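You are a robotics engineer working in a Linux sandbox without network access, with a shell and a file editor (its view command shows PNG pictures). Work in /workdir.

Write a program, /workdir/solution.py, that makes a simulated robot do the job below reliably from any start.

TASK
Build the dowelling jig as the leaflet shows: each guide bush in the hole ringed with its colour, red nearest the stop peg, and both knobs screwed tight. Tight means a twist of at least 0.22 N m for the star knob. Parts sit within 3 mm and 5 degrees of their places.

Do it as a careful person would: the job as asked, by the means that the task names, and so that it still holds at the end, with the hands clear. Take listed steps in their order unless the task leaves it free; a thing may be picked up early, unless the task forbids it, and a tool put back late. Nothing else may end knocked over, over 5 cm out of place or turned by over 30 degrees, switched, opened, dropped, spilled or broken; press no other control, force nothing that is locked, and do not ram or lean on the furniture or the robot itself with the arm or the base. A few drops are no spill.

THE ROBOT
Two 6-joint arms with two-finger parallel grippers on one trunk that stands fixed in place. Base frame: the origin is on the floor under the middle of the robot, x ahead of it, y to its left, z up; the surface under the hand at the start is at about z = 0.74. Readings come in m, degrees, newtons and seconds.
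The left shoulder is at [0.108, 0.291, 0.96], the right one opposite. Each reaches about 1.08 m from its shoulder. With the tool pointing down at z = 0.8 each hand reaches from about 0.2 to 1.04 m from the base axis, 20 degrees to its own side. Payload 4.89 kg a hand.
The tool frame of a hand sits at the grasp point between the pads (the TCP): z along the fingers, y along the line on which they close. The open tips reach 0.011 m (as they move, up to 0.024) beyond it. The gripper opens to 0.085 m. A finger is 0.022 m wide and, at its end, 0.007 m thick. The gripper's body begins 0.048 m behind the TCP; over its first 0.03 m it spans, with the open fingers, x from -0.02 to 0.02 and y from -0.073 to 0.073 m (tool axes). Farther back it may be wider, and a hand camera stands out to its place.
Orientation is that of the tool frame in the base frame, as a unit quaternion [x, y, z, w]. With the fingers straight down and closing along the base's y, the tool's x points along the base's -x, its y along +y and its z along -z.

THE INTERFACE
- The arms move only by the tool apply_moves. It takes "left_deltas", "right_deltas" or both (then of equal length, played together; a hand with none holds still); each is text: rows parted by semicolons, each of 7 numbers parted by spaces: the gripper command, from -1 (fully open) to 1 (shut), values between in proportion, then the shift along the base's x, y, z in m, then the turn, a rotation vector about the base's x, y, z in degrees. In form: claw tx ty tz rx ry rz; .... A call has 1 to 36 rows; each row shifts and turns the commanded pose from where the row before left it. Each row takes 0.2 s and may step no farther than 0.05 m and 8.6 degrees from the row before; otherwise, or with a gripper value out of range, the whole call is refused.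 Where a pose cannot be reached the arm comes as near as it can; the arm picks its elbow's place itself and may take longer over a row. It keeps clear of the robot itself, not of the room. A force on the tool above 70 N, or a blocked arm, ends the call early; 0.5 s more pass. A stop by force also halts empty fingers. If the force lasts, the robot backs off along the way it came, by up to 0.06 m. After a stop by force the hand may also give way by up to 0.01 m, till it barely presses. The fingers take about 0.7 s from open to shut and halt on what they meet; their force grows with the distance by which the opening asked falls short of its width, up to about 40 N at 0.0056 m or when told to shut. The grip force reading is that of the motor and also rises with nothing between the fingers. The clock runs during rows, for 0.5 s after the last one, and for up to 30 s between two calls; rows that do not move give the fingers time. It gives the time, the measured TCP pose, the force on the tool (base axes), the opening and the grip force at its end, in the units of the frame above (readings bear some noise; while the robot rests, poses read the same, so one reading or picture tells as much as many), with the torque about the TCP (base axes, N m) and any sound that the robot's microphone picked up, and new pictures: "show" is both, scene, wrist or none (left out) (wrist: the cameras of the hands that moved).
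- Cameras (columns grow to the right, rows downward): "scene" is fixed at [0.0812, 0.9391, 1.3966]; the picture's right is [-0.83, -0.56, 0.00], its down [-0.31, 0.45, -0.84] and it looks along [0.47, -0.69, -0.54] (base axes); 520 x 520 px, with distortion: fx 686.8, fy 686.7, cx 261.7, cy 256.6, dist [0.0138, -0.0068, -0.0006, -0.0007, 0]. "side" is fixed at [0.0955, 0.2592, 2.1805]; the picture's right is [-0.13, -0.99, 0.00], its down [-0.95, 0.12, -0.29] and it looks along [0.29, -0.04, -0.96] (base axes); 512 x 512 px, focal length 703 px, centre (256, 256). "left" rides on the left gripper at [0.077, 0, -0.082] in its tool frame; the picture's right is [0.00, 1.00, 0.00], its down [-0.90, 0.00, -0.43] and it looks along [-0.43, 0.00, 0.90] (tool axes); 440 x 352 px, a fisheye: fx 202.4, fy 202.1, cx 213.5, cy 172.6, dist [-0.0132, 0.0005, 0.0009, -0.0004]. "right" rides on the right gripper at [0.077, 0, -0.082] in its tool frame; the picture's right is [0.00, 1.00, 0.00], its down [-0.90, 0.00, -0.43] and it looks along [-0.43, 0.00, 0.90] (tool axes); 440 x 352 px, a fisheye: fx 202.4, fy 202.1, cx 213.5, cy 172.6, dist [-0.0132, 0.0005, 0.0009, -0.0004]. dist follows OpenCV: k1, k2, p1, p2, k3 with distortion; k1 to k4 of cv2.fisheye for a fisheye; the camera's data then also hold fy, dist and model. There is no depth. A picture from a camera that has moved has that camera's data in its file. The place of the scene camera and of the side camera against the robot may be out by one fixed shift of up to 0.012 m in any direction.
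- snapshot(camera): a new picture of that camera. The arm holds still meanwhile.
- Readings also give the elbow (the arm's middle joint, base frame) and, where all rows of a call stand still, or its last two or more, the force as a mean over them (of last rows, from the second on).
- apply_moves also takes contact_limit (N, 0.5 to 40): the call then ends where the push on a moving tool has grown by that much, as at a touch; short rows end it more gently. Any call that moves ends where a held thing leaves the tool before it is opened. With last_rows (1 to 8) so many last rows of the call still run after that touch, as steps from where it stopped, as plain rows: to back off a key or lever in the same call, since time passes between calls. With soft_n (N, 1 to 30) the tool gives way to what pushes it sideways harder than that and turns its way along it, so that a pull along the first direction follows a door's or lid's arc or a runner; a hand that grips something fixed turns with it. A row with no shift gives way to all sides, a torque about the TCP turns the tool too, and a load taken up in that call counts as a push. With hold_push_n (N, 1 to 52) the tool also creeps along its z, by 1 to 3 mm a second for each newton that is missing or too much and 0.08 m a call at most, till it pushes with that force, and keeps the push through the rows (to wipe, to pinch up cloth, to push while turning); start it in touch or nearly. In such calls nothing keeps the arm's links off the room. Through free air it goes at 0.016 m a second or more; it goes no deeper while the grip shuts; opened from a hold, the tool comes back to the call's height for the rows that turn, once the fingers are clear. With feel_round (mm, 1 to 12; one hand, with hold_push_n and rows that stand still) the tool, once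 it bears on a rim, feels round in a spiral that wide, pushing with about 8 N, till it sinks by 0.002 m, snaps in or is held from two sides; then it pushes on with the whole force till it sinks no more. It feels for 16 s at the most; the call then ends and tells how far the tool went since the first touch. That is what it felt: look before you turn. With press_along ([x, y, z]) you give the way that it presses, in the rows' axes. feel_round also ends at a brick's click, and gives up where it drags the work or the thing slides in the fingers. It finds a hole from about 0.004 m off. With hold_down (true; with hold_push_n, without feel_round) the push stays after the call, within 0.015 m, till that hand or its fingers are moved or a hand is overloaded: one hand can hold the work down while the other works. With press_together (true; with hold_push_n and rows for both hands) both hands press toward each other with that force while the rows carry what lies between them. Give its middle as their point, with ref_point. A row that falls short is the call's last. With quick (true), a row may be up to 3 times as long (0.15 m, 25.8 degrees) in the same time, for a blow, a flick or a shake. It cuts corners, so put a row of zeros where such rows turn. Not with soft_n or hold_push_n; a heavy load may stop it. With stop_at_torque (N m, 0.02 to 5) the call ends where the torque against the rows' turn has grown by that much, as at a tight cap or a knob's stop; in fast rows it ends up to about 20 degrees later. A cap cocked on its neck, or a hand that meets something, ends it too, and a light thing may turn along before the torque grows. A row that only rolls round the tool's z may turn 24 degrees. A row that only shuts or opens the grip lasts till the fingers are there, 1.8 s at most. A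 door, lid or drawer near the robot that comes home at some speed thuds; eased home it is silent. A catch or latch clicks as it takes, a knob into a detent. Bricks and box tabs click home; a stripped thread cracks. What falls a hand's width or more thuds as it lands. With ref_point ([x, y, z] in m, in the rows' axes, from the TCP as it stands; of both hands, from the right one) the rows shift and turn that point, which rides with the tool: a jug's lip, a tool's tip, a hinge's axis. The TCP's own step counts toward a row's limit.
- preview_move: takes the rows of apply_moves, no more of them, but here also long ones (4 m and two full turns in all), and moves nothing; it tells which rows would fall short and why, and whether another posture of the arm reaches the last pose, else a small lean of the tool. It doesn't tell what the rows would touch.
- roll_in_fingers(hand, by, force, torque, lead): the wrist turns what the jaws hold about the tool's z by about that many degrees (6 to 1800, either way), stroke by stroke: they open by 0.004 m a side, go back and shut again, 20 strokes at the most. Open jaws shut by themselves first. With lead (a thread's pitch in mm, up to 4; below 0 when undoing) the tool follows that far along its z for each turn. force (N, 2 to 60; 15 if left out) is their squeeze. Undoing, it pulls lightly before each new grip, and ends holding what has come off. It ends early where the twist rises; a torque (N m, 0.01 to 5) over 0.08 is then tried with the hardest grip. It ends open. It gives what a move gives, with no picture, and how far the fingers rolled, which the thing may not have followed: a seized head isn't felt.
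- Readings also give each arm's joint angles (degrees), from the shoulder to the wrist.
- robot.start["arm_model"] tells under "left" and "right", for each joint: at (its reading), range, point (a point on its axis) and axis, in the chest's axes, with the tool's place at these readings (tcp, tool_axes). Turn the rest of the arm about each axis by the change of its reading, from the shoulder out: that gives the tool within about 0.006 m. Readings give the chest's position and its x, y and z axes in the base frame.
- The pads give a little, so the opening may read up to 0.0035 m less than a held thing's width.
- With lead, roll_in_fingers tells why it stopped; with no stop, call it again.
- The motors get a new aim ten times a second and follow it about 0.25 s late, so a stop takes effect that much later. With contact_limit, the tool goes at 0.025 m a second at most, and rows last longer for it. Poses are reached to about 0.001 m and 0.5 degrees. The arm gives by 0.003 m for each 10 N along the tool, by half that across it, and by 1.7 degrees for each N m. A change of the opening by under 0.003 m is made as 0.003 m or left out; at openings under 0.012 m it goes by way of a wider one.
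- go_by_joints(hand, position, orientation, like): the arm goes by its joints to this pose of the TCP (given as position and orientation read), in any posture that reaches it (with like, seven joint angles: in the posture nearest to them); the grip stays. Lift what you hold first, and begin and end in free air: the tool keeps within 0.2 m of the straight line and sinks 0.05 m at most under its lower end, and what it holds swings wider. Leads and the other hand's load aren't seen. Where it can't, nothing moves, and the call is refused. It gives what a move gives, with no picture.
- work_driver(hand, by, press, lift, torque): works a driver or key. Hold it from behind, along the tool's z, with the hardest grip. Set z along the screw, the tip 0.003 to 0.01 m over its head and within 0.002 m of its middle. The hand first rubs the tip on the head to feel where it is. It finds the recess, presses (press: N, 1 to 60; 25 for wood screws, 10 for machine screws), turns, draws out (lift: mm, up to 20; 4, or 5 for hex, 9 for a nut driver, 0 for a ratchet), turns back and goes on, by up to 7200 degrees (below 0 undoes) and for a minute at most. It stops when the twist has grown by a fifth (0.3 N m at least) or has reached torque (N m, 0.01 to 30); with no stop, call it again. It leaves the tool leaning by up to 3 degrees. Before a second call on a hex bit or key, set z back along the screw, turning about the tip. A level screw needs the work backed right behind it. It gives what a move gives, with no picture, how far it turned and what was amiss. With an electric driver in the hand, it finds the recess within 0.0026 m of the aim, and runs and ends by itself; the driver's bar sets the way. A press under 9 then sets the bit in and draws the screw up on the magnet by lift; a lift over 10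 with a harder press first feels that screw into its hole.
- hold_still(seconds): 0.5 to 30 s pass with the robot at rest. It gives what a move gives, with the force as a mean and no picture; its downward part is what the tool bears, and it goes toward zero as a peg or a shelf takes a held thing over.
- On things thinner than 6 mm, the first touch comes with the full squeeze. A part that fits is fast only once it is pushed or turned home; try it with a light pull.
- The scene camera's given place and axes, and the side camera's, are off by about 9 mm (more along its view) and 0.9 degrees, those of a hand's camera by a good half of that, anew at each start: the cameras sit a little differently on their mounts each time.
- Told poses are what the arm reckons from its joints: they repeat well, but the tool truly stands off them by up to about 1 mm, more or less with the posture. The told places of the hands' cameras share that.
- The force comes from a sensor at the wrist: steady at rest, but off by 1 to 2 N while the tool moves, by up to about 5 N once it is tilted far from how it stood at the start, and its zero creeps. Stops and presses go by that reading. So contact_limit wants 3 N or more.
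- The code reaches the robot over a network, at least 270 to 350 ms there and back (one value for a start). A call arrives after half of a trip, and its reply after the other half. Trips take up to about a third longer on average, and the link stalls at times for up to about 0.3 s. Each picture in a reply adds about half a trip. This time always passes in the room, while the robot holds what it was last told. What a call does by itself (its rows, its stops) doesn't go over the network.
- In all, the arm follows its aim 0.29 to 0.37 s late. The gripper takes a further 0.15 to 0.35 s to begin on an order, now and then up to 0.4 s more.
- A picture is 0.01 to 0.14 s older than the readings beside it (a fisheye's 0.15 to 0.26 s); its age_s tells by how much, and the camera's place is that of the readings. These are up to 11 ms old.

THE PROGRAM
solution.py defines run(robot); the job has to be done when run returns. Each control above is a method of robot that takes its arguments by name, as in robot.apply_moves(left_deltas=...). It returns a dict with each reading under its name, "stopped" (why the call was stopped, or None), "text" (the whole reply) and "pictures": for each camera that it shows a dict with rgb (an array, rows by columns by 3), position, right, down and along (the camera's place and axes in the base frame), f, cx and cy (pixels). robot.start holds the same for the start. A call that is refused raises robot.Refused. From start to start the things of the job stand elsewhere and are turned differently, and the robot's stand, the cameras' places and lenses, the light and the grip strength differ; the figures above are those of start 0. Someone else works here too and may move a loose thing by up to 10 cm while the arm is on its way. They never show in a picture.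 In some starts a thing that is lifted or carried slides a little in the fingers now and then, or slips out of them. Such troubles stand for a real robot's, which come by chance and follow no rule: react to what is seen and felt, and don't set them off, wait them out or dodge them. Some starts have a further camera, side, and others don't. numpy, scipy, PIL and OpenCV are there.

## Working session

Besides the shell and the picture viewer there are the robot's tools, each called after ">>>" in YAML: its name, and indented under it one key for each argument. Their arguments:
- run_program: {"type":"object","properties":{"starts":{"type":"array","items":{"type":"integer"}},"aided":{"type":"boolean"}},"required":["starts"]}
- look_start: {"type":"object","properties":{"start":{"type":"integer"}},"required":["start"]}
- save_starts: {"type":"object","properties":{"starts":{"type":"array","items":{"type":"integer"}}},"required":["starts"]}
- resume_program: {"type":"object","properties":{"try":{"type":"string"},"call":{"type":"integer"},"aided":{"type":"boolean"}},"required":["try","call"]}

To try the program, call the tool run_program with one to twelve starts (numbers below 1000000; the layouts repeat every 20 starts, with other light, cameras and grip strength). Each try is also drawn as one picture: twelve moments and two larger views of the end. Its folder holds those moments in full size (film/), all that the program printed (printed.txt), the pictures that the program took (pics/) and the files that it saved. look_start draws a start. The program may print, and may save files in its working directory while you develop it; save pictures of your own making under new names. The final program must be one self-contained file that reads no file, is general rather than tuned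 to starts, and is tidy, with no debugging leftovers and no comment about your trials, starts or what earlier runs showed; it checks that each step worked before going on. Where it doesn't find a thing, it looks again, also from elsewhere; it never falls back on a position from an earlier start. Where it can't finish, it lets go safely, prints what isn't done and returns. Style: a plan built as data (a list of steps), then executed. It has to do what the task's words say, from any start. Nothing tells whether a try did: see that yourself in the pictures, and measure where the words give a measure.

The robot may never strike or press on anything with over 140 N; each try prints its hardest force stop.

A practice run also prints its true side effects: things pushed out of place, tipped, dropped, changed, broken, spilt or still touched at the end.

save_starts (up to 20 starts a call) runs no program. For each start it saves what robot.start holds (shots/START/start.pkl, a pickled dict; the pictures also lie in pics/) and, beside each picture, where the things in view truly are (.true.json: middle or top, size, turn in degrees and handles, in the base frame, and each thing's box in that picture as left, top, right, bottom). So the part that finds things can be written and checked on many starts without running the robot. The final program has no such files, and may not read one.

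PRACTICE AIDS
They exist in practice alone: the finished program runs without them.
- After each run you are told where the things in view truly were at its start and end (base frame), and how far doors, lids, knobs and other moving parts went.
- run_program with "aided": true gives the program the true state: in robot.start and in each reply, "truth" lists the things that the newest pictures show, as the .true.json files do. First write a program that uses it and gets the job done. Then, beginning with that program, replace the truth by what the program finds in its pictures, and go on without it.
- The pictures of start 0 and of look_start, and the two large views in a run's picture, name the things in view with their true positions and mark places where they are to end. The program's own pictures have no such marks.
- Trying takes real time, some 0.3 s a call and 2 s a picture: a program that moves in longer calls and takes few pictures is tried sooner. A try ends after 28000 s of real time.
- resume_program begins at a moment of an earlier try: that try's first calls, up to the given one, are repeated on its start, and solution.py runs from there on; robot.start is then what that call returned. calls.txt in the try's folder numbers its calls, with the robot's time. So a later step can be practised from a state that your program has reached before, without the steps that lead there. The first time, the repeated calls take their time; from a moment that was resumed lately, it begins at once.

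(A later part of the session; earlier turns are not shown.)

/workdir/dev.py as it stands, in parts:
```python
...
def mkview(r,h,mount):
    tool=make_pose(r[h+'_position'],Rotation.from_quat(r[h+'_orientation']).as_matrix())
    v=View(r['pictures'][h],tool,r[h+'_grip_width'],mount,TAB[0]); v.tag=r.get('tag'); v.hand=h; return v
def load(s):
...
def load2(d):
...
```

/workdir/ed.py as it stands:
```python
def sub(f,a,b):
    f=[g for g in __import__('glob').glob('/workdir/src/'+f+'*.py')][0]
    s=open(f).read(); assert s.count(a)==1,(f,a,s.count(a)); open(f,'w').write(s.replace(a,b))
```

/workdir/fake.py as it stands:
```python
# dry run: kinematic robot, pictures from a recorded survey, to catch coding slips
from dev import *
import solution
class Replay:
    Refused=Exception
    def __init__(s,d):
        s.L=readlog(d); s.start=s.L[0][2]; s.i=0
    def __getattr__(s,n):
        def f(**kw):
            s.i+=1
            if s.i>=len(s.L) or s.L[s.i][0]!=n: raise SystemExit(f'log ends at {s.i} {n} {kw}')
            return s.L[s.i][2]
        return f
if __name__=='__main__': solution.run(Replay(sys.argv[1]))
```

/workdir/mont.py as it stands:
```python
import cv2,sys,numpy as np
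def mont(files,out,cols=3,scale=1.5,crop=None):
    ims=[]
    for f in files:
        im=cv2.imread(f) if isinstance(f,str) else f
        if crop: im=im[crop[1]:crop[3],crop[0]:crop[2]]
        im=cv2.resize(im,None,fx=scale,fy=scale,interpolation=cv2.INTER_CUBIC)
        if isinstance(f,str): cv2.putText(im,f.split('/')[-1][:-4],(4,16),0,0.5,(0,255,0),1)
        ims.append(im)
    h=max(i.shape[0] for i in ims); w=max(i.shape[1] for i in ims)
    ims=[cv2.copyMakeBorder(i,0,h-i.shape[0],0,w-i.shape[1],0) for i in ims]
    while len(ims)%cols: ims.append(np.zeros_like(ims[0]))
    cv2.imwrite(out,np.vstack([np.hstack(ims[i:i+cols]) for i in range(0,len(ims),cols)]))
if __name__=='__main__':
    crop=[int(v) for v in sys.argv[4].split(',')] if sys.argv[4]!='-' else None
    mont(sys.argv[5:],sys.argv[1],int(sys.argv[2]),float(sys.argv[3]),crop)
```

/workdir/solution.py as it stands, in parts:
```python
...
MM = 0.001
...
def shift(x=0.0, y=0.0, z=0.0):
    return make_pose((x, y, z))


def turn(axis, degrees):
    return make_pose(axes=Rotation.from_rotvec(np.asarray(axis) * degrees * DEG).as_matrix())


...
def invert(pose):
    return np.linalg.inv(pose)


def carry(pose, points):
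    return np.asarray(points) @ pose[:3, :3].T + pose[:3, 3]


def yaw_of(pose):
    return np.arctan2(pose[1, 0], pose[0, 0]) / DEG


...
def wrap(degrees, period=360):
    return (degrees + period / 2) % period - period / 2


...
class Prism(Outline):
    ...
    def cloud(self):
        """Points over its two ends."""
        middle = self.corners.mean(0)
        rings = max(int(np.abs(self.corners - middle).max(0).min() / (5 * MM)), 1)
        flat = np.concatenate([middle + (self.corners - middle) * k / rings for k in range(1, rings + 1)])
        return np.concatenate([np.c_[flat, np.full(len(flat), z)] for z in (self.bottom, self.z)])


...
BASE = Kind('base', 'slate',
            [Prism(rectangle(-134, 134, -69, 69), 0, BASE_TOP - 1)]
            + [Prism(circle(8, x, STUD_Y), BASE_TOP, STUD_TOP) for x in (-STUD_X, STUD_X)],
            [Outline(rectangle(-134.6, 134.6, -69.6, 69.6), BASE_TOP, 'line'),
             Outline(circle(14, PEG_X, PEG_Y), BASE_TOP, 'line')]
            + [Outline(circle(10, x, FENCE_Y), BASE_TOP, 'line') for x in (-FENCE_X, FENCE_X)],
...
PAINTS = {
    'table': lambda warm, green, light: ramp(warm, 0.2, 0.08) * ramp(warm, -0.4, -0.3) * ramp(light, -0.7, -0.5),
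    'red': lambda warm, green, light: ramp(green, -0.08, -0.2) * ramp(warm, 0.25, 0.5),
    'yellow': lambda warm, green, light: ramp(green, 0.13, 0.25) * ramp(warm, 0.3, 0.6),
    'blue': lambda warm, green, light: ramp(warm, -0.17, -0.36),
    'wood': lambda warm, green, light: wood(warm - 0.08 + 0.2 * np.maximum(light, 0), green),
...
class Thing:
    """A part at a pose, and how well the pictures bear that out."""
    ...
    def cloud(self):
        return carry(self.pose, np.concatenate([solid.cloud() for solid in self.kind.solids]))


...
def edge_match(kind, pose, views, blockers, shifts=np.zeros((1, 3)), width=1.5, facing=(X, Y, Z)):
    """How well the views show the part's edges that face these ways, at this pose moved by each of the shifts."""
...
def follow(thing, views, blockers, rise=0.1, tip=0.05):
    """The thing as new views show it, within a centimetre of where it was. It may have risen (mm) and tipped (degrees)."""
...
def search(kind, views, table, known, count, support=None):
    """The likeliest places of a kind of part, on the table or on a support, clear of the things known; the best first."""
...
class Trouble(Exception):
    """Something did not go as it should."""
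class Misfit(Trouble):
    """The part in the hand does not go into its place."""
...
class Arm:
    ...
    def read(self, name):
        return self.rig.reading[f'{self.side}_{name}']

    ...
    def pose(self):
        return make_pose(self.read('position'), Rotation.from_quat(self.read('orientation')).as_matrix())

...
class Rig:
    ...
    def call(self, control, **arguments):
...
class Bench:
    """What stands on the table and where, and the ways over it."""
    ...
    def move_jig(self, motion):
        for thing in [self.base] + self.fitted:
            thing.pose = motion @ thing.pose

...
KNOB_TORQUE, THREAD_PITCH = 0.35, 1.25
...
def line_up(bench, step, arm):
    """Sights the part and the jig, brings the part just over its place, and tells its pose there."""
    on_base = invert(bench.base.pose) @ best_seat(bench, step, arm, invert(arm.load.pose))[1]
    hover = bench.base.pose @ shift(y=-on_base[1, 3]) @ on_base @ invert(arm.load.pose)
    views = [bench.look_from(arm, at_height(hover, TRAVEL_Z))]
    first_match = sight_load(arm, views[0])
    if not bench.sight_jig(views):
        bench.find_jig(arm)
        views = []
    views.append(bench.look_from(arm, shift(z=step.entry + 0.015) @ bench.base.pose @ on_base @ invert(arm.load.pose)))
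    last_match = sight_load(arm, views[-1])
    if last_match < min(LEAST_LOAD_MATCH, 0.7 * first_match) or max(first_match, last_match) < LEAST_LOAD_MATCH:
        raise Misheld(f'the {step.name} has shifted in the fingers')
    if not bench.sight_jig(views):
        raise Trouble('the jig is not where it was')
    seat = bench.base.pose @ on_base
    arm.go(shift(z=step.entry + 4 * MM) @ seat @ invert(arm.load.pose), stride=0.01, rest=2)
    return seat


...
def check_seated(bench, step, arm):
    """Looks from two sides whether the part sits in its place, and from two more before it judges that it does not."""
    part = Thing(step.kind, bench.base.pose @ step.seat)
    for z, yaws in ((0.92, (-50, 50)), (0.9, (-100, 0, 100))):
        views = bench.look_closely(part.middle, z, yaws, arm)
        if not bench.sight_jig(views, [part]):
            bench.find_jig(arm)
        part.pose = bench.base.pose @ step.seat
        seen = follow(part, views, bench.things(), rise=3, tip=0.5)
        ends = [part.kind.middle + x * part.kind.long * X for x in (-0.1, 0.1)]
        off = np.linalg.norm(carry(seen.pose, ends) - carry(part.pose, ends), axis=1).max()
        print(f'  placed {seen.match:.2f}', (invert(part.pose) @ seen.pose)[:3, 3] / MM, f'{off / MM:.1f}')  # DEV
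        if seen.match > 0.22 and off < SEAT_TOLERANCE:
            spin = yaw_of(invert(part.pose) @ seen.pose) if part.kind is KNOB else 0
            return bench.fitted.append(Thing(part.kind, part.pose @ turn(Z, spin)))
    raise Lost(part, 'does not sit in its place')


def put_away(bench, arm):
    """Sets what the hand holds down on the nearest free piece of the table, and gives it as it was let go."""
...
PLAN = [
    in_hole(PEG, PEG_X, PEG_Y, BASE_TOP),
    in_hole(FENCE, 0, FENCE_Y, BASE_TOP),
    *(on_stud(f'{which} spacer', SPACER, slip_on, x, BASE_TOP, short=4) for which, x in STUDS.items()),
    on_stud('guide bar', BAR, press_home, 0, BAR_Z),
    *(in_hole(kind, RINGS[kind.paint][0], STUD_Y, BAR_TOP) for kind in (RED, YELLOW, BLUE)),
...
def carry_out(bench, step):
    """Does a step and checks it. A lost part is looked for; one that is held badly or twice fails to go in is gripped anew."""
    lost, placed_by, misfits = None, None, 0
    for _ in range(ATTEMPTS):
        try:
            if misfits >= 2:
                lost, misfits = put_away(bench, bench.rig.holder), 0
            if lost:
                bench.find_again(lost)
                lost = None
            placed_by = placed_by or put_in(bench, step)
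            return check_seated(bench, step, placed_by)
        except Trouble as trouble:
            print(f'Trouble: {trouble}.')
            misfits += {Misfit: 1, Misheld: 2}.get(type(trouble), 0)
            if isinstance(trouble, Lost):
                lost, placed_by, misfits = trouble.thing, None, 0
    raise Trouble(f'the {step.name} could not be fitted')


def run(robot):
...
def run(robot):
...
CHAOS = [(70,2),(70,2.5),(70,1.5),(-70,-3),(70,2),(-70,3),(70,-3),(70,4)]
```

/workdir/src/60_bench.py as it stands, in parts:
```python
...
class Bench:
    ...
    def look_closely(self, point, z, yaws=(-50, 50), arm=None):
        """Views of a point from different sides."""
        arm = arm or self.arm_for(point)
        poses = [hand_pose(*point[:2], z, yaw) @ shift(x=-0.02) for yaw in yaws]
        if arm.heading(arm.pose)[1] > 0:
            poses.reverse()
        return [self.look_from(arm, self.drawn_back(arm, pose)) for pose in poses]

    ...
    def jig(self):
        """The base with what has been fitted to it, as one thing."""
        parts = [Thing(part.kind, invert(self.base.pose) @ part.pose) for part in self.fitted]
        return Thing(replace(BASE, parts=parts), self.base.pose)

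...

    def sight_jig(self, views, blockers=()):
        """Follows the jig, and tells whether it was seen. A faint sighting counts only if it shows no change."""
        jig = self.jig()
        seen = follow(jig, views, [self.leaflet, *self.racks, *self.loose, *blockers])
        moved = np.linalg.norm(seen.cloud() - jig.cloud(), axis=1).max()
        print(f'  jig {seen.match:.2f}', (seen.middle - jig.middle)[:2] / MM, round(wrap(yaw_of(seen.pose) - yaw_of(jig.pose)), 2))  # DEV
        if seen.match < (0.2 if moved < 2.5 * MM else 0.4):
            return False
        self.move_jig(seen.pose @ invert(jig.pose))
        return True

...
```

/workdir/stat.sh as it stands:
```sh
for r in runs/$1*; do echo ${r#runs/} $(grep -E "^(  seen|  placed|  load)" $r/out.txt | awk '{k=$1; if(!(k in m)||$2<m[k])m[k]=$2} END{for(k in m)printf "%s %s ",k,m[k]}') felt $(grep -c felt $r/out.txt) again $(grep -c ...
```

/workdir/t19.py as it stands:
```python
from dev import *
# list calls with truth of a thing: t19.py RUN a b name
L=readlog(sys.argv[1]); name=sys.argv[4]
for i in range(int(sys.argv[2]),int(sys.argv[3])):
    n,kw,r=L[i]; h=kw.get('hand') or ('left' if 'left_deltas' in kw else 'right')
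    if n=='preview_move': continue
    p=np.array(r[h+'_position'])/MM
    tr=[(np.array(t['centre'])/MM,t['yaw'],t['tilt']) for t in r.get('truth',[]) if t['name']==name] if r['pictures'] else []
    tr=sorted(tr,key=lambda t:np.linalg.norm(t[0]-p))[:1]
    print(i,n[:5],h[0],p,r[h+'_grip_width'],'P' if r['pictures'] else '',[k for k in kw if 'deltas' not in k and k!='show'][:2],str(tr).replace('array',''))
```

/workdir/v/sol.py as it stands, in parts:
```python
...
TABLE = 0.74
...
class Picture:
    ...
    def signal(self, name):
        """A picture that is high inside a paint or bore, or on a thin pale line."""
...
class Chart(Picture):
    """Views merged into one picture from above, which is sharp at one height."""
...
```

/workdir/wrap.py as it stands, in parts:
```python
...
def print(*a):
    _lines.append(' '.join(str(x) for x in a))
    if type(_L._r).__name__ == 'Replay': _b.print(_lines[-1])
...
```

```bash
cd /workdir; python3 - <<'E'
from ed import sub
sub('70', """        off = np.linalg.norm(carry(seen.pose, ends) - carry(part.pose, ends), axis=1).max()
""", """        offsets = carry(seen.pose, ends) - carry(part.pose, ends)
        off = np.linalg.norm(np.maximum(offsets, offsets * (1, 1, 0.5)), axis=1).max()
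""")
E
cat > chaos4.py <<'E'


# ---- dev: practice with a wrong belief of where the jig is, and with a knob left loose
import random as _rnd
_line_up, _done, _tighten = line_up, set(), tighten
def line_up(bench, step, arm):
    rng = _rnd.Random(int(bench.rig.robot.start['left_position'][0] * 1e4) * 100 + PLAN.index(step))
    if step not in _done and rng.random() < CHAOS:
        _done.add(step)
        d, a, m = rng.choice((0.012, 0.02, 0.04, 0.07, 0.1)), rng.uniform(0, 6.28), bench.base.middle
        yaw = rng.uniform(-1, 1) * rng.choice((0, 5, 25))
        print('CORRUPT', d, round(yaw), m / MM, yaw_of(bench.base.pose))
        bench.move_jig(shift(d * np.cos(a), d * np.sin(a)) @ shift(*m) @ turn(Z, yaw) @ shift(*-m))
    seat = _line_up(bench, step, arm)
    print('BASE', bench.base.middle / MM, yaw_of(bench.base.pose))
    return seat
_n = [0]
def tighten(arm):
    _n[0] += 1
    if _n[0] in (1, 3):
        arm.rig.call('roll_in_fingers', hand=arm.side, by=600 * _n[0], force=15, torque=KNOB_TORQUE, lead=THREAD_PITCH)
        arm.asked_opening = arm.opening
        return False
    return _tighten(arm)
E
cat src/[0-9]*.py > solution.py; echo "CHAOS = 0.6" >> solution.py; cat chaos4.py wrap.py >> solution.py; python3 -c "import solution"; python3 - <<'E'
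import pickle,glob,collections,re
C=collections.Counter()
for f in glob.glob('/workdir/runs/01[46]*/log.pkl'):
    for n,k,r in pickle.load(open(f,'rb')):
        for l in r['text'].split('\n'):
            if re.search('sound|crack|thud|click',l): C[n,l[:80]]+=1
print(C)
E
```

```text
Counter({('apply_moves', 'heard: thud'): 13})
```

>>> run_program:
  starts: [123,131]
  aided: true

```text
start 123: the program ran to its end; ended at 1626 s after 287 calls; force stops 0; side effects: none; picture: runs/020_start123/film.png
truly, at the start (base frame, m): black jig base middle [0.495, -0.04, 0.787], turned -90.0 degrees; stop peg middle [0.279, 0.273, 0.758], turned 81.0 degrees; cherry fence middle [0.335, 0.13, 0.765], turned -90.0 degrees; red guide bush middle [0.427, 0.136, 0.753], turned 156.0 degrees; yellow guide bush middle [0.645, -0.106, 0.753], turned -112.0 degrees; blue guide bush middle [0.387, -0.12, 0.753], turned -22.0 degrees; maple guide bar middle [0.628, 0.324, 0.749], turned -87.0 degrees; walnut spacer middle [0.461, -0.379, 0.757], turned 48.0 degrees; wide washer middle [0.37, -0.273, 0.763], turned -90.0 degrees; walnut spacer middle [0.581, -0.263, 0.757], turned 125.0 degrees; wide washer middle [0.37, -0.337, 0.763], turned -90.0 degrees; star knob middle [0.468, -0.282, 0.751], turned -12.0 degrees; star knob middle [0.299, -0.317, 0.751], turned 108.0 degrees; dowelling jig leaflet middle [0.793, -0.061, 0.873], turned -91.0 degrees
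truly, at the end (base frame, m): black jig base middle [0.495, -0.04, 0.787], turned -90.0 degrees; stop peg middle [0.511, 0.032, 0.768], turned 69.0 degrees; cherry fence middle [0.545, -0.04, 0.771], turned -90.0 degrees; red guide bush middle [0.427, 0.136, 0.753], turned 156.0 degrees; yellow guide bush middle [0.645, -0.106, 0.753], turned -112.0 degrees; blue guide bush middle [0.387, -0.12, 0.753], turned -22.0 degrees; maple guide bar middle [0.628, 0.324, 0.749], turned -87.0 degrees; walnut spacer middle [0.461, -0.379, 0.757], turned 48.0 degrees; wide washer middle [0.37, -0.273, 0.763], turned -90.0 degrees; walnut spacer middle [0.522, 0.046, 0.799], turned 175.0 degrees; wide washer middle [0.37, -0.337, 0.763], turned -90.0 degrees; star knob middle [0.468, -0.282, 0.751], turned -12.0 degrees; star knob middle [0.299, -0.317, 0.751], turned 108.0 degrees; short maple side middle [0.55, 0.805, 0.749], turned -180.0 degrees
Trouble: the spacer slipped out of the fingers. | Trouble: the spacer does not sit in its place. | Trouble: no spacer is to be seen. | Trouble: no spacer is to be seen. | Trouble: no spacer is to be seen. | Trouble: no spacer is to be seen. | Trouble: no spacer is to be seen. | Trouble: no spacer is to be seen. | Trouble: no spacer is to be seen. | Stopped, as the first spacer could not be fitted. | Not done: first spacer, second spacer, guide bar, red bush, yellow bush, blue bush, first washer, second washer, first knob, second knob

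start 131: the program ran to its end; ended at 298 s after 73 calls; force stops 0; side effects: none; picture: runs/020_start131/film.png
truly, at the start (base frame, m): black jig base middle [0.695, 0.11, 0.787], turned -90.0 degrees; stop peg middle [0.798, 0.098, 0.758], turned -59.0 degrees; cherry fence middle [0.49, 0.322, 0.759], turned 89.0 degrees; red guide bush middle [0.64, 0.472, 0.753], turned -5.0 degrees; yellow guide bush middle [0.639, 0.358, 0.754], turned 125.0 degrees; blue guide bush middle [0.487, 0.158, 0.753], turned 90.0 degrees; maple guide bar middle [0.808, 0.437, 0.749], turned 16.0 degrees; walnut spacer middle [0.565, -0.055, 0.757], turned 34.0 degrees; wide washer middle [0.57, -0.123, 0.763], turned -90.0 degrees; walnut spacer middle [0.769, -0.079, 0.757], turned 39.0 degrees; wide washer middle [0.57, -0.187, 0.763], turned -90.0 degrees; star knob middle [0.819, -0.222, 0.751], turned -121.0 degrees; star knob middle [0.833, 0.011, 0.751], turned -151.0 degrees
truly, at the end (base frame, m): black jig base middle [0.695, 0.111, 0.787], turned -90.0 degrees; stop peg middle [0.712, 0.183, 0.768], turned -133.0 degrees; cherry fence middle [0.6, 0.143, 0.759], turned 90.0 degrees; red guide bush middle [0.64, 0.472, 0.753], turned -5.0 degrees; yellow guide bush middle [0.639, 0.358, 0.754], turned 125.0 degrees; blue guide bush middle [0.487, 0.158, 0.753], turned 90.0 degrees; maple guide bar middle [0.808, 0.437, 0.749], turned 16.0 degrees; walnut spacer middle [0.565, -0.055, 0.757], turned 34.0 degrees; wide washer middle [0.57, -0.123, 0.763], turned -90.0 degrees; walnut spacer middle [0.769, -0.079, 0.757], turned 39.0 degrees; wide washer middle [0.57, -0.187, 0.763], turned -90.0 degrees; star knob middle [0.819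, -0.222, 0.751], turned -121.0 degrees; star knob middle [0.833, 0.011, 0.751], turned -151.0 degrees
Trouble: the jig is not to be seen. | Trouble: the jig is not to be seen. | Trouble: the jig is not to be seen. | Trouble: the jig is not to be seen. | Trouble: the jig is not to be seen. | Trouble: the jig is not to be seen. | Trouble: the jig is not to be seen. | Trouble: the jig is not to be seen. | Trouble: the jig is not to be seen. | Stopped, as the fence could not be fitted. | Not done: fence, first spacer, second spacer, guide bar, red bush, yellow bush, blue bush, first washer, second washer, first knob, second knob
```

```bash
cd /workdir; for r in runs/020*; do grep -E "^(CORRUPT|BASE|Trouble|  find_jig|Stopped|Not|The)" $r/out.txt | cut -c1-100; sed -n '/^FIRST KNOB/,$p' $r/out.txt | grep -vE "^  (jig|load)" | cut -c1-150; echo; done
```

```text
CORRUPT 0.1 -21 [494.96 -39.67 751.5 ] -89.87871104026287
  find_jig 0.65 [ 21.64 -96.49] 20.69
BASE [494.16 -38.05 751.5 ] -89.94731045420674
BASE [494.82 -40.99 751.47] -90.01117360601215
CORRUPT 0.04 0 [495.07 -40.83 751.46] -90.03297132653901
  find_jig 0.34 [ 2.95 10.57] 0.1
Trouble: the spacer slipped out of the fingers.
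BASE [494.9  -57.44 751.39] -89.97608136695273
Trouble: the spacer does not sit in its place.
Trouble: no spacer is to be seen.
Trouble: no spacer is to be seen.
Trouble: no spacer is to be seen.
Trouble: no spacer is to be seen.
Trouble: no spacer is to be seen.
Trouble: no spacer is to be seen.
Trouble: no spacer is to be seen.
Stopped, as the first spacer could not be fitted.
Not done: first spacer, second spacer, guide bar, red bush, yellow bush, blue bush, first washer, se

BASE [695.33 110.63 751.49] -89.86936259457528
CORRUPT 0.04 3 [695.12 111.49 751.49] -90.01599802028781
  find_jig 0.14 [ 15.33 150.79] -57.9
Trouble: the jig is not to be seen.
  find_jig 0.12 [7.23 9.12] -2.27
Trouble: the jig is not to be seen.
  find_jig 0.12 [65.12 80.49] 10.57
Trouble: the jig is not to be seen.
  find_jig 0.12 [ 15.27 153.  ] -58.42
Trouble: the jig is not to be seen.
  find_jig 0.21 [ 133.37 -181.12] -98.08
Trouble: the jig is not to be seen.
  find_jig 0.11 [66.85 79.7 ] 12.87
Trouble: the jig is not to be seen.
  find_jig 0.12 [ 7.56 10.04] -2.33
Trouble: the jig is not to be seen.
  find_jig 0.14 [ 15.59 150.88] -57.65
Trouble: the jig is not to be seen.
  find_jig 0.13 [ 16.32 151.23] -57.73
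Trouble: the jig is not to be seen.
Stopped, as the fence could not be fitted.
Not done: fence, first spacer, second spacer, guide bar, red bush, yellow bush, blue bush, first was
```

```bash
cd /workdir; cat > t27.py <<'E'
from dev import *
import importlib.util, builtins, io, contextlib
from fake import Replay
for d in sys.argv[1:]:
    d=glob.glob('runs/'+d)[0][5:]
    spec=importlib.util.spec_from_file_location('m',f'runs/{d}/solution.py'); m=importlib.util.module_from_spec(spec); sys.modules['m']=m; spec.loader.exec_module(m)
    orig=m.Bench.sight_jig; R=[]; rng=np.random.default_rng(0)
    def hook(self,views,blockers=()):
        jig=self.jig(); B=[self.leaflet,*self.racks,*self.loose,*blockers]; row=[len(self.fitted),len(views),len(blockers)]
        for off in ((0,0),(rng.choice((-1,1))*rng.uniform(14,40),rng.uniform(-5,5)),(rng.uniform(-5,5),rng.choice((-1,1))*rng.uniform(14,40))):
            f=m.follow(m.Thing(jig.kind,jig.pose@shift(off[0]*MM,off[1]*MM)),views,B)
            row+=[f.match]+[edge_match(f.kind,f.pose,views,B,facing=[f.pose[:3,i]])[0] for i in (0,1)]+[np.linalg.norm(f.middle-jig.middle)/MM]
        R.append(row)
        return orig(self,views,blockers)
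    m.Bench.sight_jig=hook
    try:
        with contextlib.redirect_stdout(io.StringIO()): m.run(Replay(d))
    except SystemExit as e: print(e)
    np.save(f'v/jig_{d}.npy',np.array(R)); print(d,len(R),flush=True)
E
bash stat.sh 013; bash stat.sh 014; bash stat.sh 016
(python3 t27.py '013*101' '013*103' '014*108' '016*134' > v/a.txt 2>&1 &  python3 t27.py '013*107' '014*117' '014*126' '016*129' > v/b.txt 2>&1; wait); cat v/a.txt v/b.txt
```

```text
013_start101 seen 0.04 placed 0.50 load 0.48 felt 1 again 2 off 2.2 jig 0.44 0.46 findjig 0
013_start103 seen 0.56 placed 0.47 load 0.43 felt 2 again 2 off 1.7 jig 0.55 0.55 findjig 0
013_start104 seen 0.51 placed 0.48 load 0.51 felt 0 again 0 off 1.4 jig 0.38 0.42 findjig 0
013_start105 seen 0.51 placed 0.47 load 0.38 felt 0 again 0 off 2.8 jig 0.41 0.46 findjig 0
013_start106 seen 0.28 placed 0.62 load 0.50 felt 0 again 0 off 1.2 jig 0.43 0.50 findjig 0
013_start107 seen 0.42 placed 0.50 load 0.44 felt 0 again 1 off 1.6 jig 0.40 0.43 findjig 0
013_start110 seen 0.61 placed 0.47 load 0.50 felt 1 again 0 off 2.4 jig 0.54 0.55 findjig 0
013_start113 seen 0.60 placed 0.44 load 0.40 felt 0 again 0 off 1.3 jig 0.41 0.51 findjig 0
014_start108 seen 0.45 placed 0.48 load 0.48 felt 1 again 0 off 2.3 jig 0.51 0.52 findjig 0
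014_start112 seen 0.55 placed 0.49 load 0.35 felt 0 again 1 off 1.5 jig 0.42 0.43 findjig 0
014_start114 seen 0.56 placed 0.47 load 0.23 felt 6 again 14 off 2.0 jig 0.51 0.58 findjig 0
014_start115 seen 0.57 placed 0.83 load 0.82 felt 0 again 0 off 0.7 jig 0.54 0.63 findjig 0
014_start116 seen 0.00 placed 0.46 load 0.45 felt 1 again 2 off 2.7 jig 0.48 0.50 findjig 0
014_start117 seen 0.58 placed 0.49 load 0.44 felt 0 again 0 off 2.0 jig 0.61 0.61 findjig 0
014_start118 seen 0.41 placed 0.48 load 0.40 felt 1 again 12 off 1.9 jig 0.41 0.45 findjig 0
014_start119 seen 0.04 placed 0.52 load 0.49 felt 1 again 1 off 2.1 jig 0.51 0.52 findjig 0
014_start126 seen 0.54 placed 0.50 load 0.47 felt 2 again 1 off 2.2 jig 0.40 0.42 findjig 0
016_start129 seen 0.56 placed 0.46 load 0.49 felt 0 again 5 off 4.3 jig 0.50 0.56 findjig 0
016_start134 seen 0.47 placed 0.46 load 0.48 felt 0 again 6 off 2.4 jig 0.51 0.55 findjig 0
016_start135 seen 0.57 placed 0.46 load 0.43 felt 1 again 5 off 1.9 jig 0.46 0.49 findjig 0
016_start138 seen 0.07 placed 0.47 load 0.44 felt 1 again 7 off 8.7 jig 0.47 0.49 findjig 0
Still running in the background as job /tmp/bash_jobs.1000/d068617a61f2 (pid 6823).
```

```bash
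cd /workdir; cat v/a.txt v/b.txt; python3 - <<'E'
import numpy as np,glob
np.set_printoptions(precision=2,suppress=True,linewidth=170)
R=np.concatenate([np.load(f) for f in glob.glob('v/jig_*.npy')])
pc=lambda a:np.percentile(a,[0,1,5,50,95,99,100])
for name,i in(('true',3),('length',7),('cross',11)):
    ok=R[:,i+3]>5 if i>3 else R[:,0]>=0
    r=R[ok]; print(name,len(r)); print(' all',pc(r[:,i])); print(' x  ',pc(r[:,i+1])); print(' y  ',pc(r[:,i+2])); print(' min',pc(np.minimum(r[:,i+1],r[:,i+2])))
r=R[np.argsort(np.minimum(R[:,4],R[:,5]))[:8]]; print(r[:,:7])
r=R[R[:,10]>5]; r=r[np.argsort(-np.minimum(r[:,8],r[:,9]))[:8]]; print(r[:,:11])
E
```

```text
013_start101 36
013_start103 36
014_start108 36
016_start134 36
013_start107 36
014_start117 36
014_start126 36
016_start129 37
true 289
 all [0.4  0.43 0.52 0.65 0.79 0.83 0.89]
 x   [0.02 0.07 0.16 0.62 0.83 0.9  0.91]
 y   [0.39 0.44 0.52 0.66 0.81 0.85 0.9 ]
 min [0.02 0.07 0.16 0.61 0.78 0.82 0.9 ]
length 253
 all [0.12 0.14 0.18 0.28 0.51 0.58 0.65]
 x   [0.   0.   0.   0.09 0.17 0.22 0.29]
 y   [0.16 0.2  0.22 0.36 0.58 0.68 0.7 ]
 min [0.   0.   0.   0.09 0.17 0.22 0.29]
cross 263
 all [0.01 0.02 0.05 0.1  0.22 0.36 0.58]
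 x   [0.   0.   0.04 0.13 0.34 0.45 0.55]
 y   [0.   0.   0.01 0.08 0.19 0.37 0.64]
 min [0.   0.   0.   0.08 0.19 0.21 0.26]
[[4.   1.   0.   0.55 0.02 0.56 1.43]
 [4.   1.   0.   0.61 0.05 0.62 1.7 ]
 [4.   1.   0.   0.52 0.06 0.53 1.35]
 [4.   1.   0.   0.55 0.07 0.56 1.09]
 [4.   1.   0.   0.67 0.08 0.69 1.95]
 [4.   2.   0.   0.55 0.08 0.55 0.52]
 [4.   2.   0.   0.58 0.09 0.57 0.23]
 [4.   2.   0.   0.56 0.11 0.55 0.28]]
[[ 2.    2.    1.    0.56  0.72  0.52  0.31  0.39  0.29  0.45  5.43]
 [ 3.    2.    0.    0.62  0.55  0.66  0.53  0.38  0.22  0.44 22.11]
 [ 3.    1.    0.    0.64  0.58  0.66  0.17  0.41  0.22  0.49 10.26]
 [ 9.    1.    0.    0.56  0.63  0.51  0.67  0.3   0.21  0.34 45.44]
 [ 3.    1.    0.    0.63  0.57  0.66  1.37  0.38  0.21  0.43 22.  ]
 [ 0.    1.    0.    0.74  0.73  0.77  0.36  0.32  0.18  0.39  9.45]
 [ 2.    1.    0.    0.76  0.71  0.8   0.4   0.46  0.18  0.57 18.95]
 [ 2.    1.    0.    0.71  0.7   0.73  0.7   0.42  0.18  0.52 18.74]]
```

```bash
cd /workdir; python3 - <<'E'
import numpy as np,glob
np.set_printoptions(precision=2,suppress=True,linewidth=170)
R=np.concatenate([np.load(f) for f in glob.glob('v/jig_*.npy')])
R=R[~(np.isin(R[:,0],(1,4))&(R[:,2]==0))]
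pc=lambda a:np.percentile(a,[0,1,5,50,95,99,100])
for name,i in(('true',3),('length',7),('cross',11)):
    ok=R[:,i+3]>6 if i>3 else R[:,0]>=0
    r=R[ok]; print(name,len(r)); print(' min',pc(np.minimum(r[:,i+1],r[:,i+2])))
r=R[np.argsort(np.minimum(R[:,4],R[:,5]))[:5]]; print(r[:,:7])
E
cat > t28.py <<'E'
from dev import *
# jig search on full surveys of the drop runs and on three-view looks
V,T,M,L=load2(sys.argv[1]); idx=list(map(int,sys.argv[2].split(',')))
views=[mkview(L[i][2],h,M[h]) for i in idx for h in L[i][2]['pictures']]
c=Chart(views,TABLE+0.02)
im=np.clip(np.exp(c.logs)*110,0,255).astype(np.uint8)[...,::-1]
s=(c.signal('slate')*255).astype(np.uint8); t=(c.signal('table')*255).astype(np.uint8)
o=np.hstack([im,cv2.cvtColor(s,8),cv2.cvtColor(t,8)])[120:420]
W=im.shape[1]; cv2.imwrite('v/m.png',np.hstack([o[:,k*W+230:k*W+600] for k in range(3)]))
E
python3 t19.py 020_start131 22 36 'black jig base' | cut -c1-120
```

```text
true 257
 min [0.19 0.29 0.44 0.61 0.78 0.82 0.9 ]
length 220
 min [0.   0.   0.   0.1  0.17 0.21 0.22]
cross 232
 min [0.   0.02 0.04 0.08 0.19 0.21 0.26]
[[4.   2.   1.   0.72 0.19 0.82 0.44]
 [4.   2.   1.   0.71 0.2  0.79 0.41]
 [4.   2.   1.   0.76 0.25 0.83 0.1 ]
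 [4.   2.   1.   0.57 0.33 0.59 0.34]
 [4.   2.   1.   0.55 0.33 0.55 0.14]]
22 apply l [712.3 180.9 792.9] 0.0196  ['hold_push_n', 'feel_round'] []
23 apply l [712.4 180.8 792.9] 0.0196  ['hold_push_n'] []
24 apply l [712.4 180.8 792.9] 0.0296  [] []
25 apply l [724.3 167.5 914.5] 0.0296 P [] [(([695., 111., 787.]), -90.0, 0)]
26 apply l [724.1 197.2 920.5] 0.0296 P [] [(([695., 111., 787.]), -90.0, 0)]
28 apply l [489.2 298.7 856.7] 0.0324 P [] [(([695., 111., 787.]), -90.0, 0)]
29 apply l [489.2 298.8 806.4] 0.0324 P [] [(([695., 111., 787.]), -90.0, 0)]
30 apply l [489.6 298.8 784.4] 0.0324  ['contact_limit'] []
31 apply l [489.9 298.9 784.7] 0.022  [] []
32 apply l [489.6 298.6 804.3] 0.022  ['contact_limit'] []
33 apply l [711.9 173.3 939.9] 0.022 P [] [(([695., 111., 787.]), -90.0, 0)]
34 apply l [721.5 130.8 999.8] 0.022 P [] [(([695., 111., 787.]), -90.0, 0)]
35 apply l [ 732.2  147.3 1000.4] 0.022 P [] [(([695., 111., 787.]), -90.0, 0)]
```

```bash
cd /workdir; python3 t19.py 020_start123 40 70 'black jig base' | grep " P " | cut -c1-120
```

```text
42 apply r [499.2 125.7 940.1] 0.0196 P [] [(([495., -40., 787.]), -90.0, 0)]
43 apply r [483.4  75.6 999.6] 0.0196 P [] [(([495., -40., 787.]), -90.0, 0)]
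44 apply r [ 493.2   57.9 1000.5] 0.0196 P [] [(([495., -40., 787.]), -90.0, 0)]
45 apply r [ 483.4   41.1 1000.2] 0.0196 P [] [(([495., -40., 787.]), -90.0, 0)]
46 apply r [511.5  33.2 822.8] 0.0196 P [] [(([495., -40., 787.]), -90.0, 0)]
51 apply r [521.9  48.4 915. ] 0.0304 P [] [(([495., -40., 787.]), -90.0, 0)]
52 apply r [523.4  18.8 920. ] 0.0304 P [] [(([495., -40., 787.]), -90.0, 0)]
55 apply l [334.7 154.3 861.6] 0.0321 P [] [(([495., -40., 787.]), -90.0, 0)]
56 apply l [335.1 154.2 812.1] 0.0321 P [] [(([495., -40., 787.]), -90.0, 0)]
60 apply l [494.7 -13.2 939.8] 0.022 P [] [(([495., -40., 787.]), -90.0, 0)]
61 apply l [544.9 -15.5 823.2] 0.022 P [] [(([495., -40., 787.]), -90.0, 0)]
66 apply l [557.2 -56.  915.2] 0.0321 P [] [(([495., -40., 787.]), -90.0, 0)]
67 apply l [557.5 -26.  920.2] 0.0321 P [] [(([495., -40., 787.]), -90.0, 0)]
```

```bash
cd /workdir; python3 t19.py 020_start123 70 84 'black jig base' | grep " P " | cut -c1-120; python3 t28.py 020_start123 75,76,77; cp v/m.png v/m1.png;  python3 t28.py 020_start131 34,35,36; python3 -c "
import cv2,numpy as np
cv2.imwrite('v/m.png',np.vstack([cv2.imread('v/m1.png'),cv2.imread('v/m.png')]))"
```

```text
70 apply r [ 580.5 -261.8  851. ] 0.0405 P [] [(([495., -40., 787.]), -90.0, 0)]
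71 apply r [ 580.5 -260.4  801.6] 0.0405 P [] [(([495., -40., 787.]), -90.0, 0)]
75 apply r [491.4  23.9 939.8] 0.0293 P [] [(([495., -40., 787.]), -90.0, 0)]
76 apply r [ 502.3  -97.9 1000. ] 0.0293 P [] [(([495., -40., 787.]), -90.0, 0)]
77 apply r [ 512.2  -81.1 1000. ] 0.0293 P [] [(([495., -40., 787.]), -90.0, 0)]
78 apply r [501.5 -63.4 999.7] 0.0293 P [] [(([495., -40., 787.]), -90.0, 0)]
79 apply r [510.1   1.7 959.9] 0.0 P [] [(([495., -40., 787.]), -90.0, 0)]
81 apply l [522.3 -13.8 959.8] 0.0321 P [] [(([495., -40., 787.]), -90.0, 0)]
82 apply l [524.2  17.4 960.6] 0.0321 P [] [(([495., -40., 787.]), -90.0, 0)]
```

View /workdir/v/m.png

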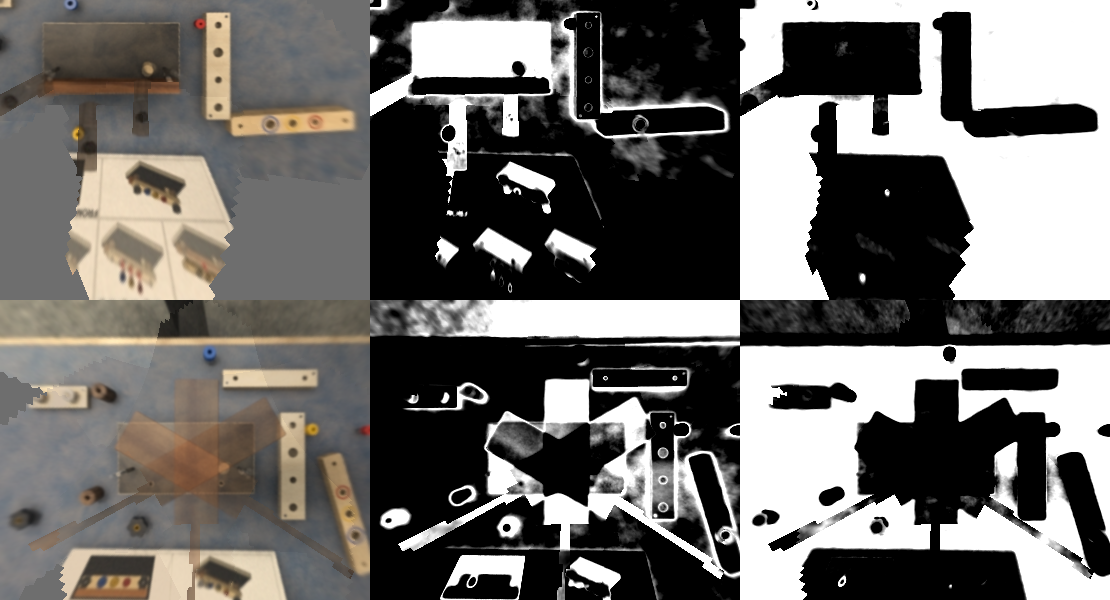

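```bash
cd /workdir; python3 - <<'E'
from ed import sub
sub('20', """    'red': lambda""", """    'any': lambda *features: 1 - PAINTS['table'](*features),
    'red': lambda""")
s=open('src/60_bench.py').read()
a=s.index('    def sight_jig')
s=s[:a]+'''    def sight_jig(self, views, blockers=(), ends=False):
        """Follows the jig, and tells whether it was seen, if asked with its ends and not only its long sides.

        A faint sighting counts only if it shows no change.
        """
        jig, blockers = self.jig(), [self.leaflet, *self.racks, *self.loose, *blockers]
        seen = follow(jig, views, blockers)
        moved = np.linalg.norm(seen.cloud() - jig.cloud(), axis=1).max()
        print(f'  jig {seen.match:.2f}', (seen.middle - jig.middle)[:2] / MM, round(wrap(yaw_of(seen.pose) - yaw_of(jig.pose)), 2), edge_match(jig.kind, seen.pose, views, blockers, facing=[seen.pose[:3, 0]]))  # DEV
        if seen.match < (0.2 if moved < 2.5 * MM else 0.4):
            return False
        if ends and edge_match(jig.kind, seen.pose, views, blockers, facing=[seen.pose[:3, 0]])[0] < 0.25:
            return False
        self.move_jig(seen.pose @ invert(jig.pose))
        return True

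    def find_jig(self):
        """Looks for the jig with an empty hand, from high up and from three sides."""
        jig, holder = self.jig(), self.rig.holder
        views = self.look_closely(jig.middle, 1.0, (-60, 0, 60), holder and holder.other)
        known = [self.leaflet] + self.racks + self.loose
        fits = [follow(jig, views, known)] + search(jig.kind, views, self.rig.table, known, 1)
        seen = max(fits, key=lambda fit: fit.match)
        print(f'  find_jig {seen.match:.2f}', (seen.middle - jig.middle)[:2] / MM, round(wrap(yaw_of(seen.pose) - yaw_of(jig.pose)), 2), np.array([f.match for f in fits]))  # DEV
        if seen.match < 0.25:
            raise Trouble('the jig is not to be seen')
        self.move_jig(seen.pose @ invert(jig.pose))
'''
s=s.replace("replace(BASE, parts=parts)","replace(BASE, paint='any', parts=parts)")
open('src/60_bench.py','w').write(s)
sub('70', """    if not bench.sight_jig(views):
        bench.find_jig(arm)
        views = []""", """    if not bench.sight_jig(views, ends=not step.kind.long):
        bench.find_jig()
        views = []""")
sub('70', "raise Trouble('the jig is not where it was')", "raise Misfit('the jig is not where it was')")
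sub('70', """        if not bench.sight_jig(views, [part]):
            bench.find_jig(arm)""", """        if not bench.sight_jig(views, [part], ends=not step.kind.long):
            bench.find_jig()""")
sub('80', """                lost, misfits = put_away(bench, bench.rig.holder), 0
""", """                lost, misfits = put_away(bench, bench.rig.holder), 0
            elif misfits:
                bench.find_jig()
""")
sub('80', '''    """Does a step and checks it. A lost part is looked for; one that is held badly or twice fails to go in is gripped anew."""''',
'''    """Does a step and checks it.

    A lost part is looked for. If a part fails to go in the jig is looked for, and the second time the part is gripped anew.
    """''')
E
cat src/[0-9]*.py > solution.py; echo "CHAOS = 0.6" >> solution.py; cat chaos4.py wrap.py >> solution.py; python3 -c "import solution"
```

```text
(no output)
```

>>> run_program:
  starts: [123,131]
  aided: true

```text
start 123: the program ran to its end; ended at 1404 s after 314 calls; force stops 0; side effects: none; picture: runs/021_start123/film.png
truly, at the start (base frame, m): black jig base middle [0.495, -0.04, 0.787], turned -90.0 degrees; stop peg middle [0.279, 0.273, 0.758], turned 81.0 degrees; cherry fence middle [0.335, 0.13, 0.765], turned -90.0 degrees; red guide bush middle [0.427, 0.136, 0.753], turned 156.0 degrees; yellow guide bush middle [0.645, -0.106, 0.753], turned -112.0 degrees; blue guide bush middle [0.387, -0.12, 0.753], turned -22.0 degrees; maple guide bar middle [0.628, 0.324, 0.749], turned -87.0 degrees; walnut spacer middle [0.461, -0.379, 0.757], turned 48.0 degrees; wide washer middle [0.37, -0.273, 0.763], turned -90.0 degrees; walnut spacer middle [0.581, -0.263, 0.757], turned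 125.0 degrees; wide washer middle [0.37, -0.337, 0.763], turned -90.0 degrees; star knob middle [0.468, -0.282, 0.751], turned -12.0 degrees; star knob middle [0.299, -0.317, 0.751], turned 108.0 degrees; dowelling jig leaflet middle [0.793, -0.061, 0.873], turned -91.0 degrees
truly, at the end (base frame, m): black jig base middle [0.482, -0.036, 0.787], turned -99.0 degrees; stop peg middle [0.509, 0.033, 0.768], turned 62.0 degrees; cherry fence middle [0.531, -0.044, 0.771], turned -99.0 degrees; red guide bush middle [0.509, 0.006, 0.814], turned 165.0 degrees; yellow guide bush middle [0.502, -0.039, 0.814], turned -46.0 degrees; blue guide bush middle [0.495, -0.083, 0.814], turned 61.0 degrees; maple guide bar middle [0.502, -0.039, 0.807], turned -99.0 degrees; walnut spacer middle [0.485, -0.142, 0.781], turned -115.0 degrees; wide washer middle [0.518, 0.065, 0.817], turned -24.0 degrees; walnut spacer middle [0.519, 0.065, 0.781], turned 117.0 degrees; wide washer middle [0.485, -0.143, 0.817], turned -23.0 degrees; star knob middle [0.518, 0.064, 0.83], turned 45.0 degrees; star knob middle [0.485, -0.143, 0.83], turned 108.0 degrees; short maple side middle [0.55, 0.805, 0.749], turned -180.0 degrees
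Trouble: the star knob does not come tight. | Trouble: the star knob does not come tight. | The jig is built.

start 131: the program ran to its end; ended at 1512 s after 349 calls; force stops 0; side effects: none; picture: runs/021_start131/film.png
truly, at the start (base frame, m): black jig base middle [0.695, 0.11, 0.787], turned -90.0 degrees; stop peg middle [0.798, 0.098, 0.758], turned -59.0 degrees; cherry fence middle [0.49, 0.322, 0.759], turned 89.0 degrees; red guide bush middle [0.64, 0.472, 0.753], turned -5.0 degrees; yellow guide bush middle [0.639, 0.358, 0.754], turned 125.0 degrees; blue guide bush middle [0.487, 0.158, 0.753], turned 90.0 degrees; maple guide bar middle [0.808, 0.437, 0.749], turned 16.0 degrees; walnut spacer middle [0.565, -0.055, 0.757], turned 34.0 degrees; wide washer middle [0.57, -0.123, 0.763], turned -90.0 degrees; walnut spacer middle [0.769, -0.079, 0.757], turned 39.0 degrees; wide washer middle [0.57, -0.187, 0.763], turned -90.0 degrees; star knob middle [0.819, -0.222, 0.751], turned -121.0 degrees; star knob middle [0.833, 0.011, 0.751], turned -151.0 degrees
truly, at the end (base frame, m): black jig base middle [0.685, 0.116, 0.787], turned -91.0 degrees; stop peg middle [0.702, 0.188, 0.768], turned -131.0 degrees; cherry fence middle [0.735, 0.115, 0.771], turned -91.0 degrees; red guide bush middle [0.706, 0.161, 0.814], turned -20.0 degrees; yellow guide bush middle [0.705, 0.116, 0.814], turned -42.0 degrees; blue guide bush middle [0.704, 0.071, 0.814], turned -1.0 degrees; maple guide bar middle [0.705, 0.116, 0.807], turned -91.0 degrees; walnut spacer middle [0.703, 0.011, 0.781], turned -54.0 degrees; wide washer middle [0.707, 0.221, 0.817], turned -91.0 degrees; walnut spacer middle [0.707, 0.22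, 0.781], turned -39.0 degrees; wide washer middle [0.702, 0.01, 0.817], turned -124.0 degrees; star knob middle [0.703, 0.011, 0.83], turned -79.0 degrees; star knob middle [0.707, 0.221, 0.83], turned 61.0 degrees
Trouble: the second spacer has shifted in the fingers. | Trouble: the star knob does not come tight. | Trouble: the star knob does not come tight. | The jig is built.
```

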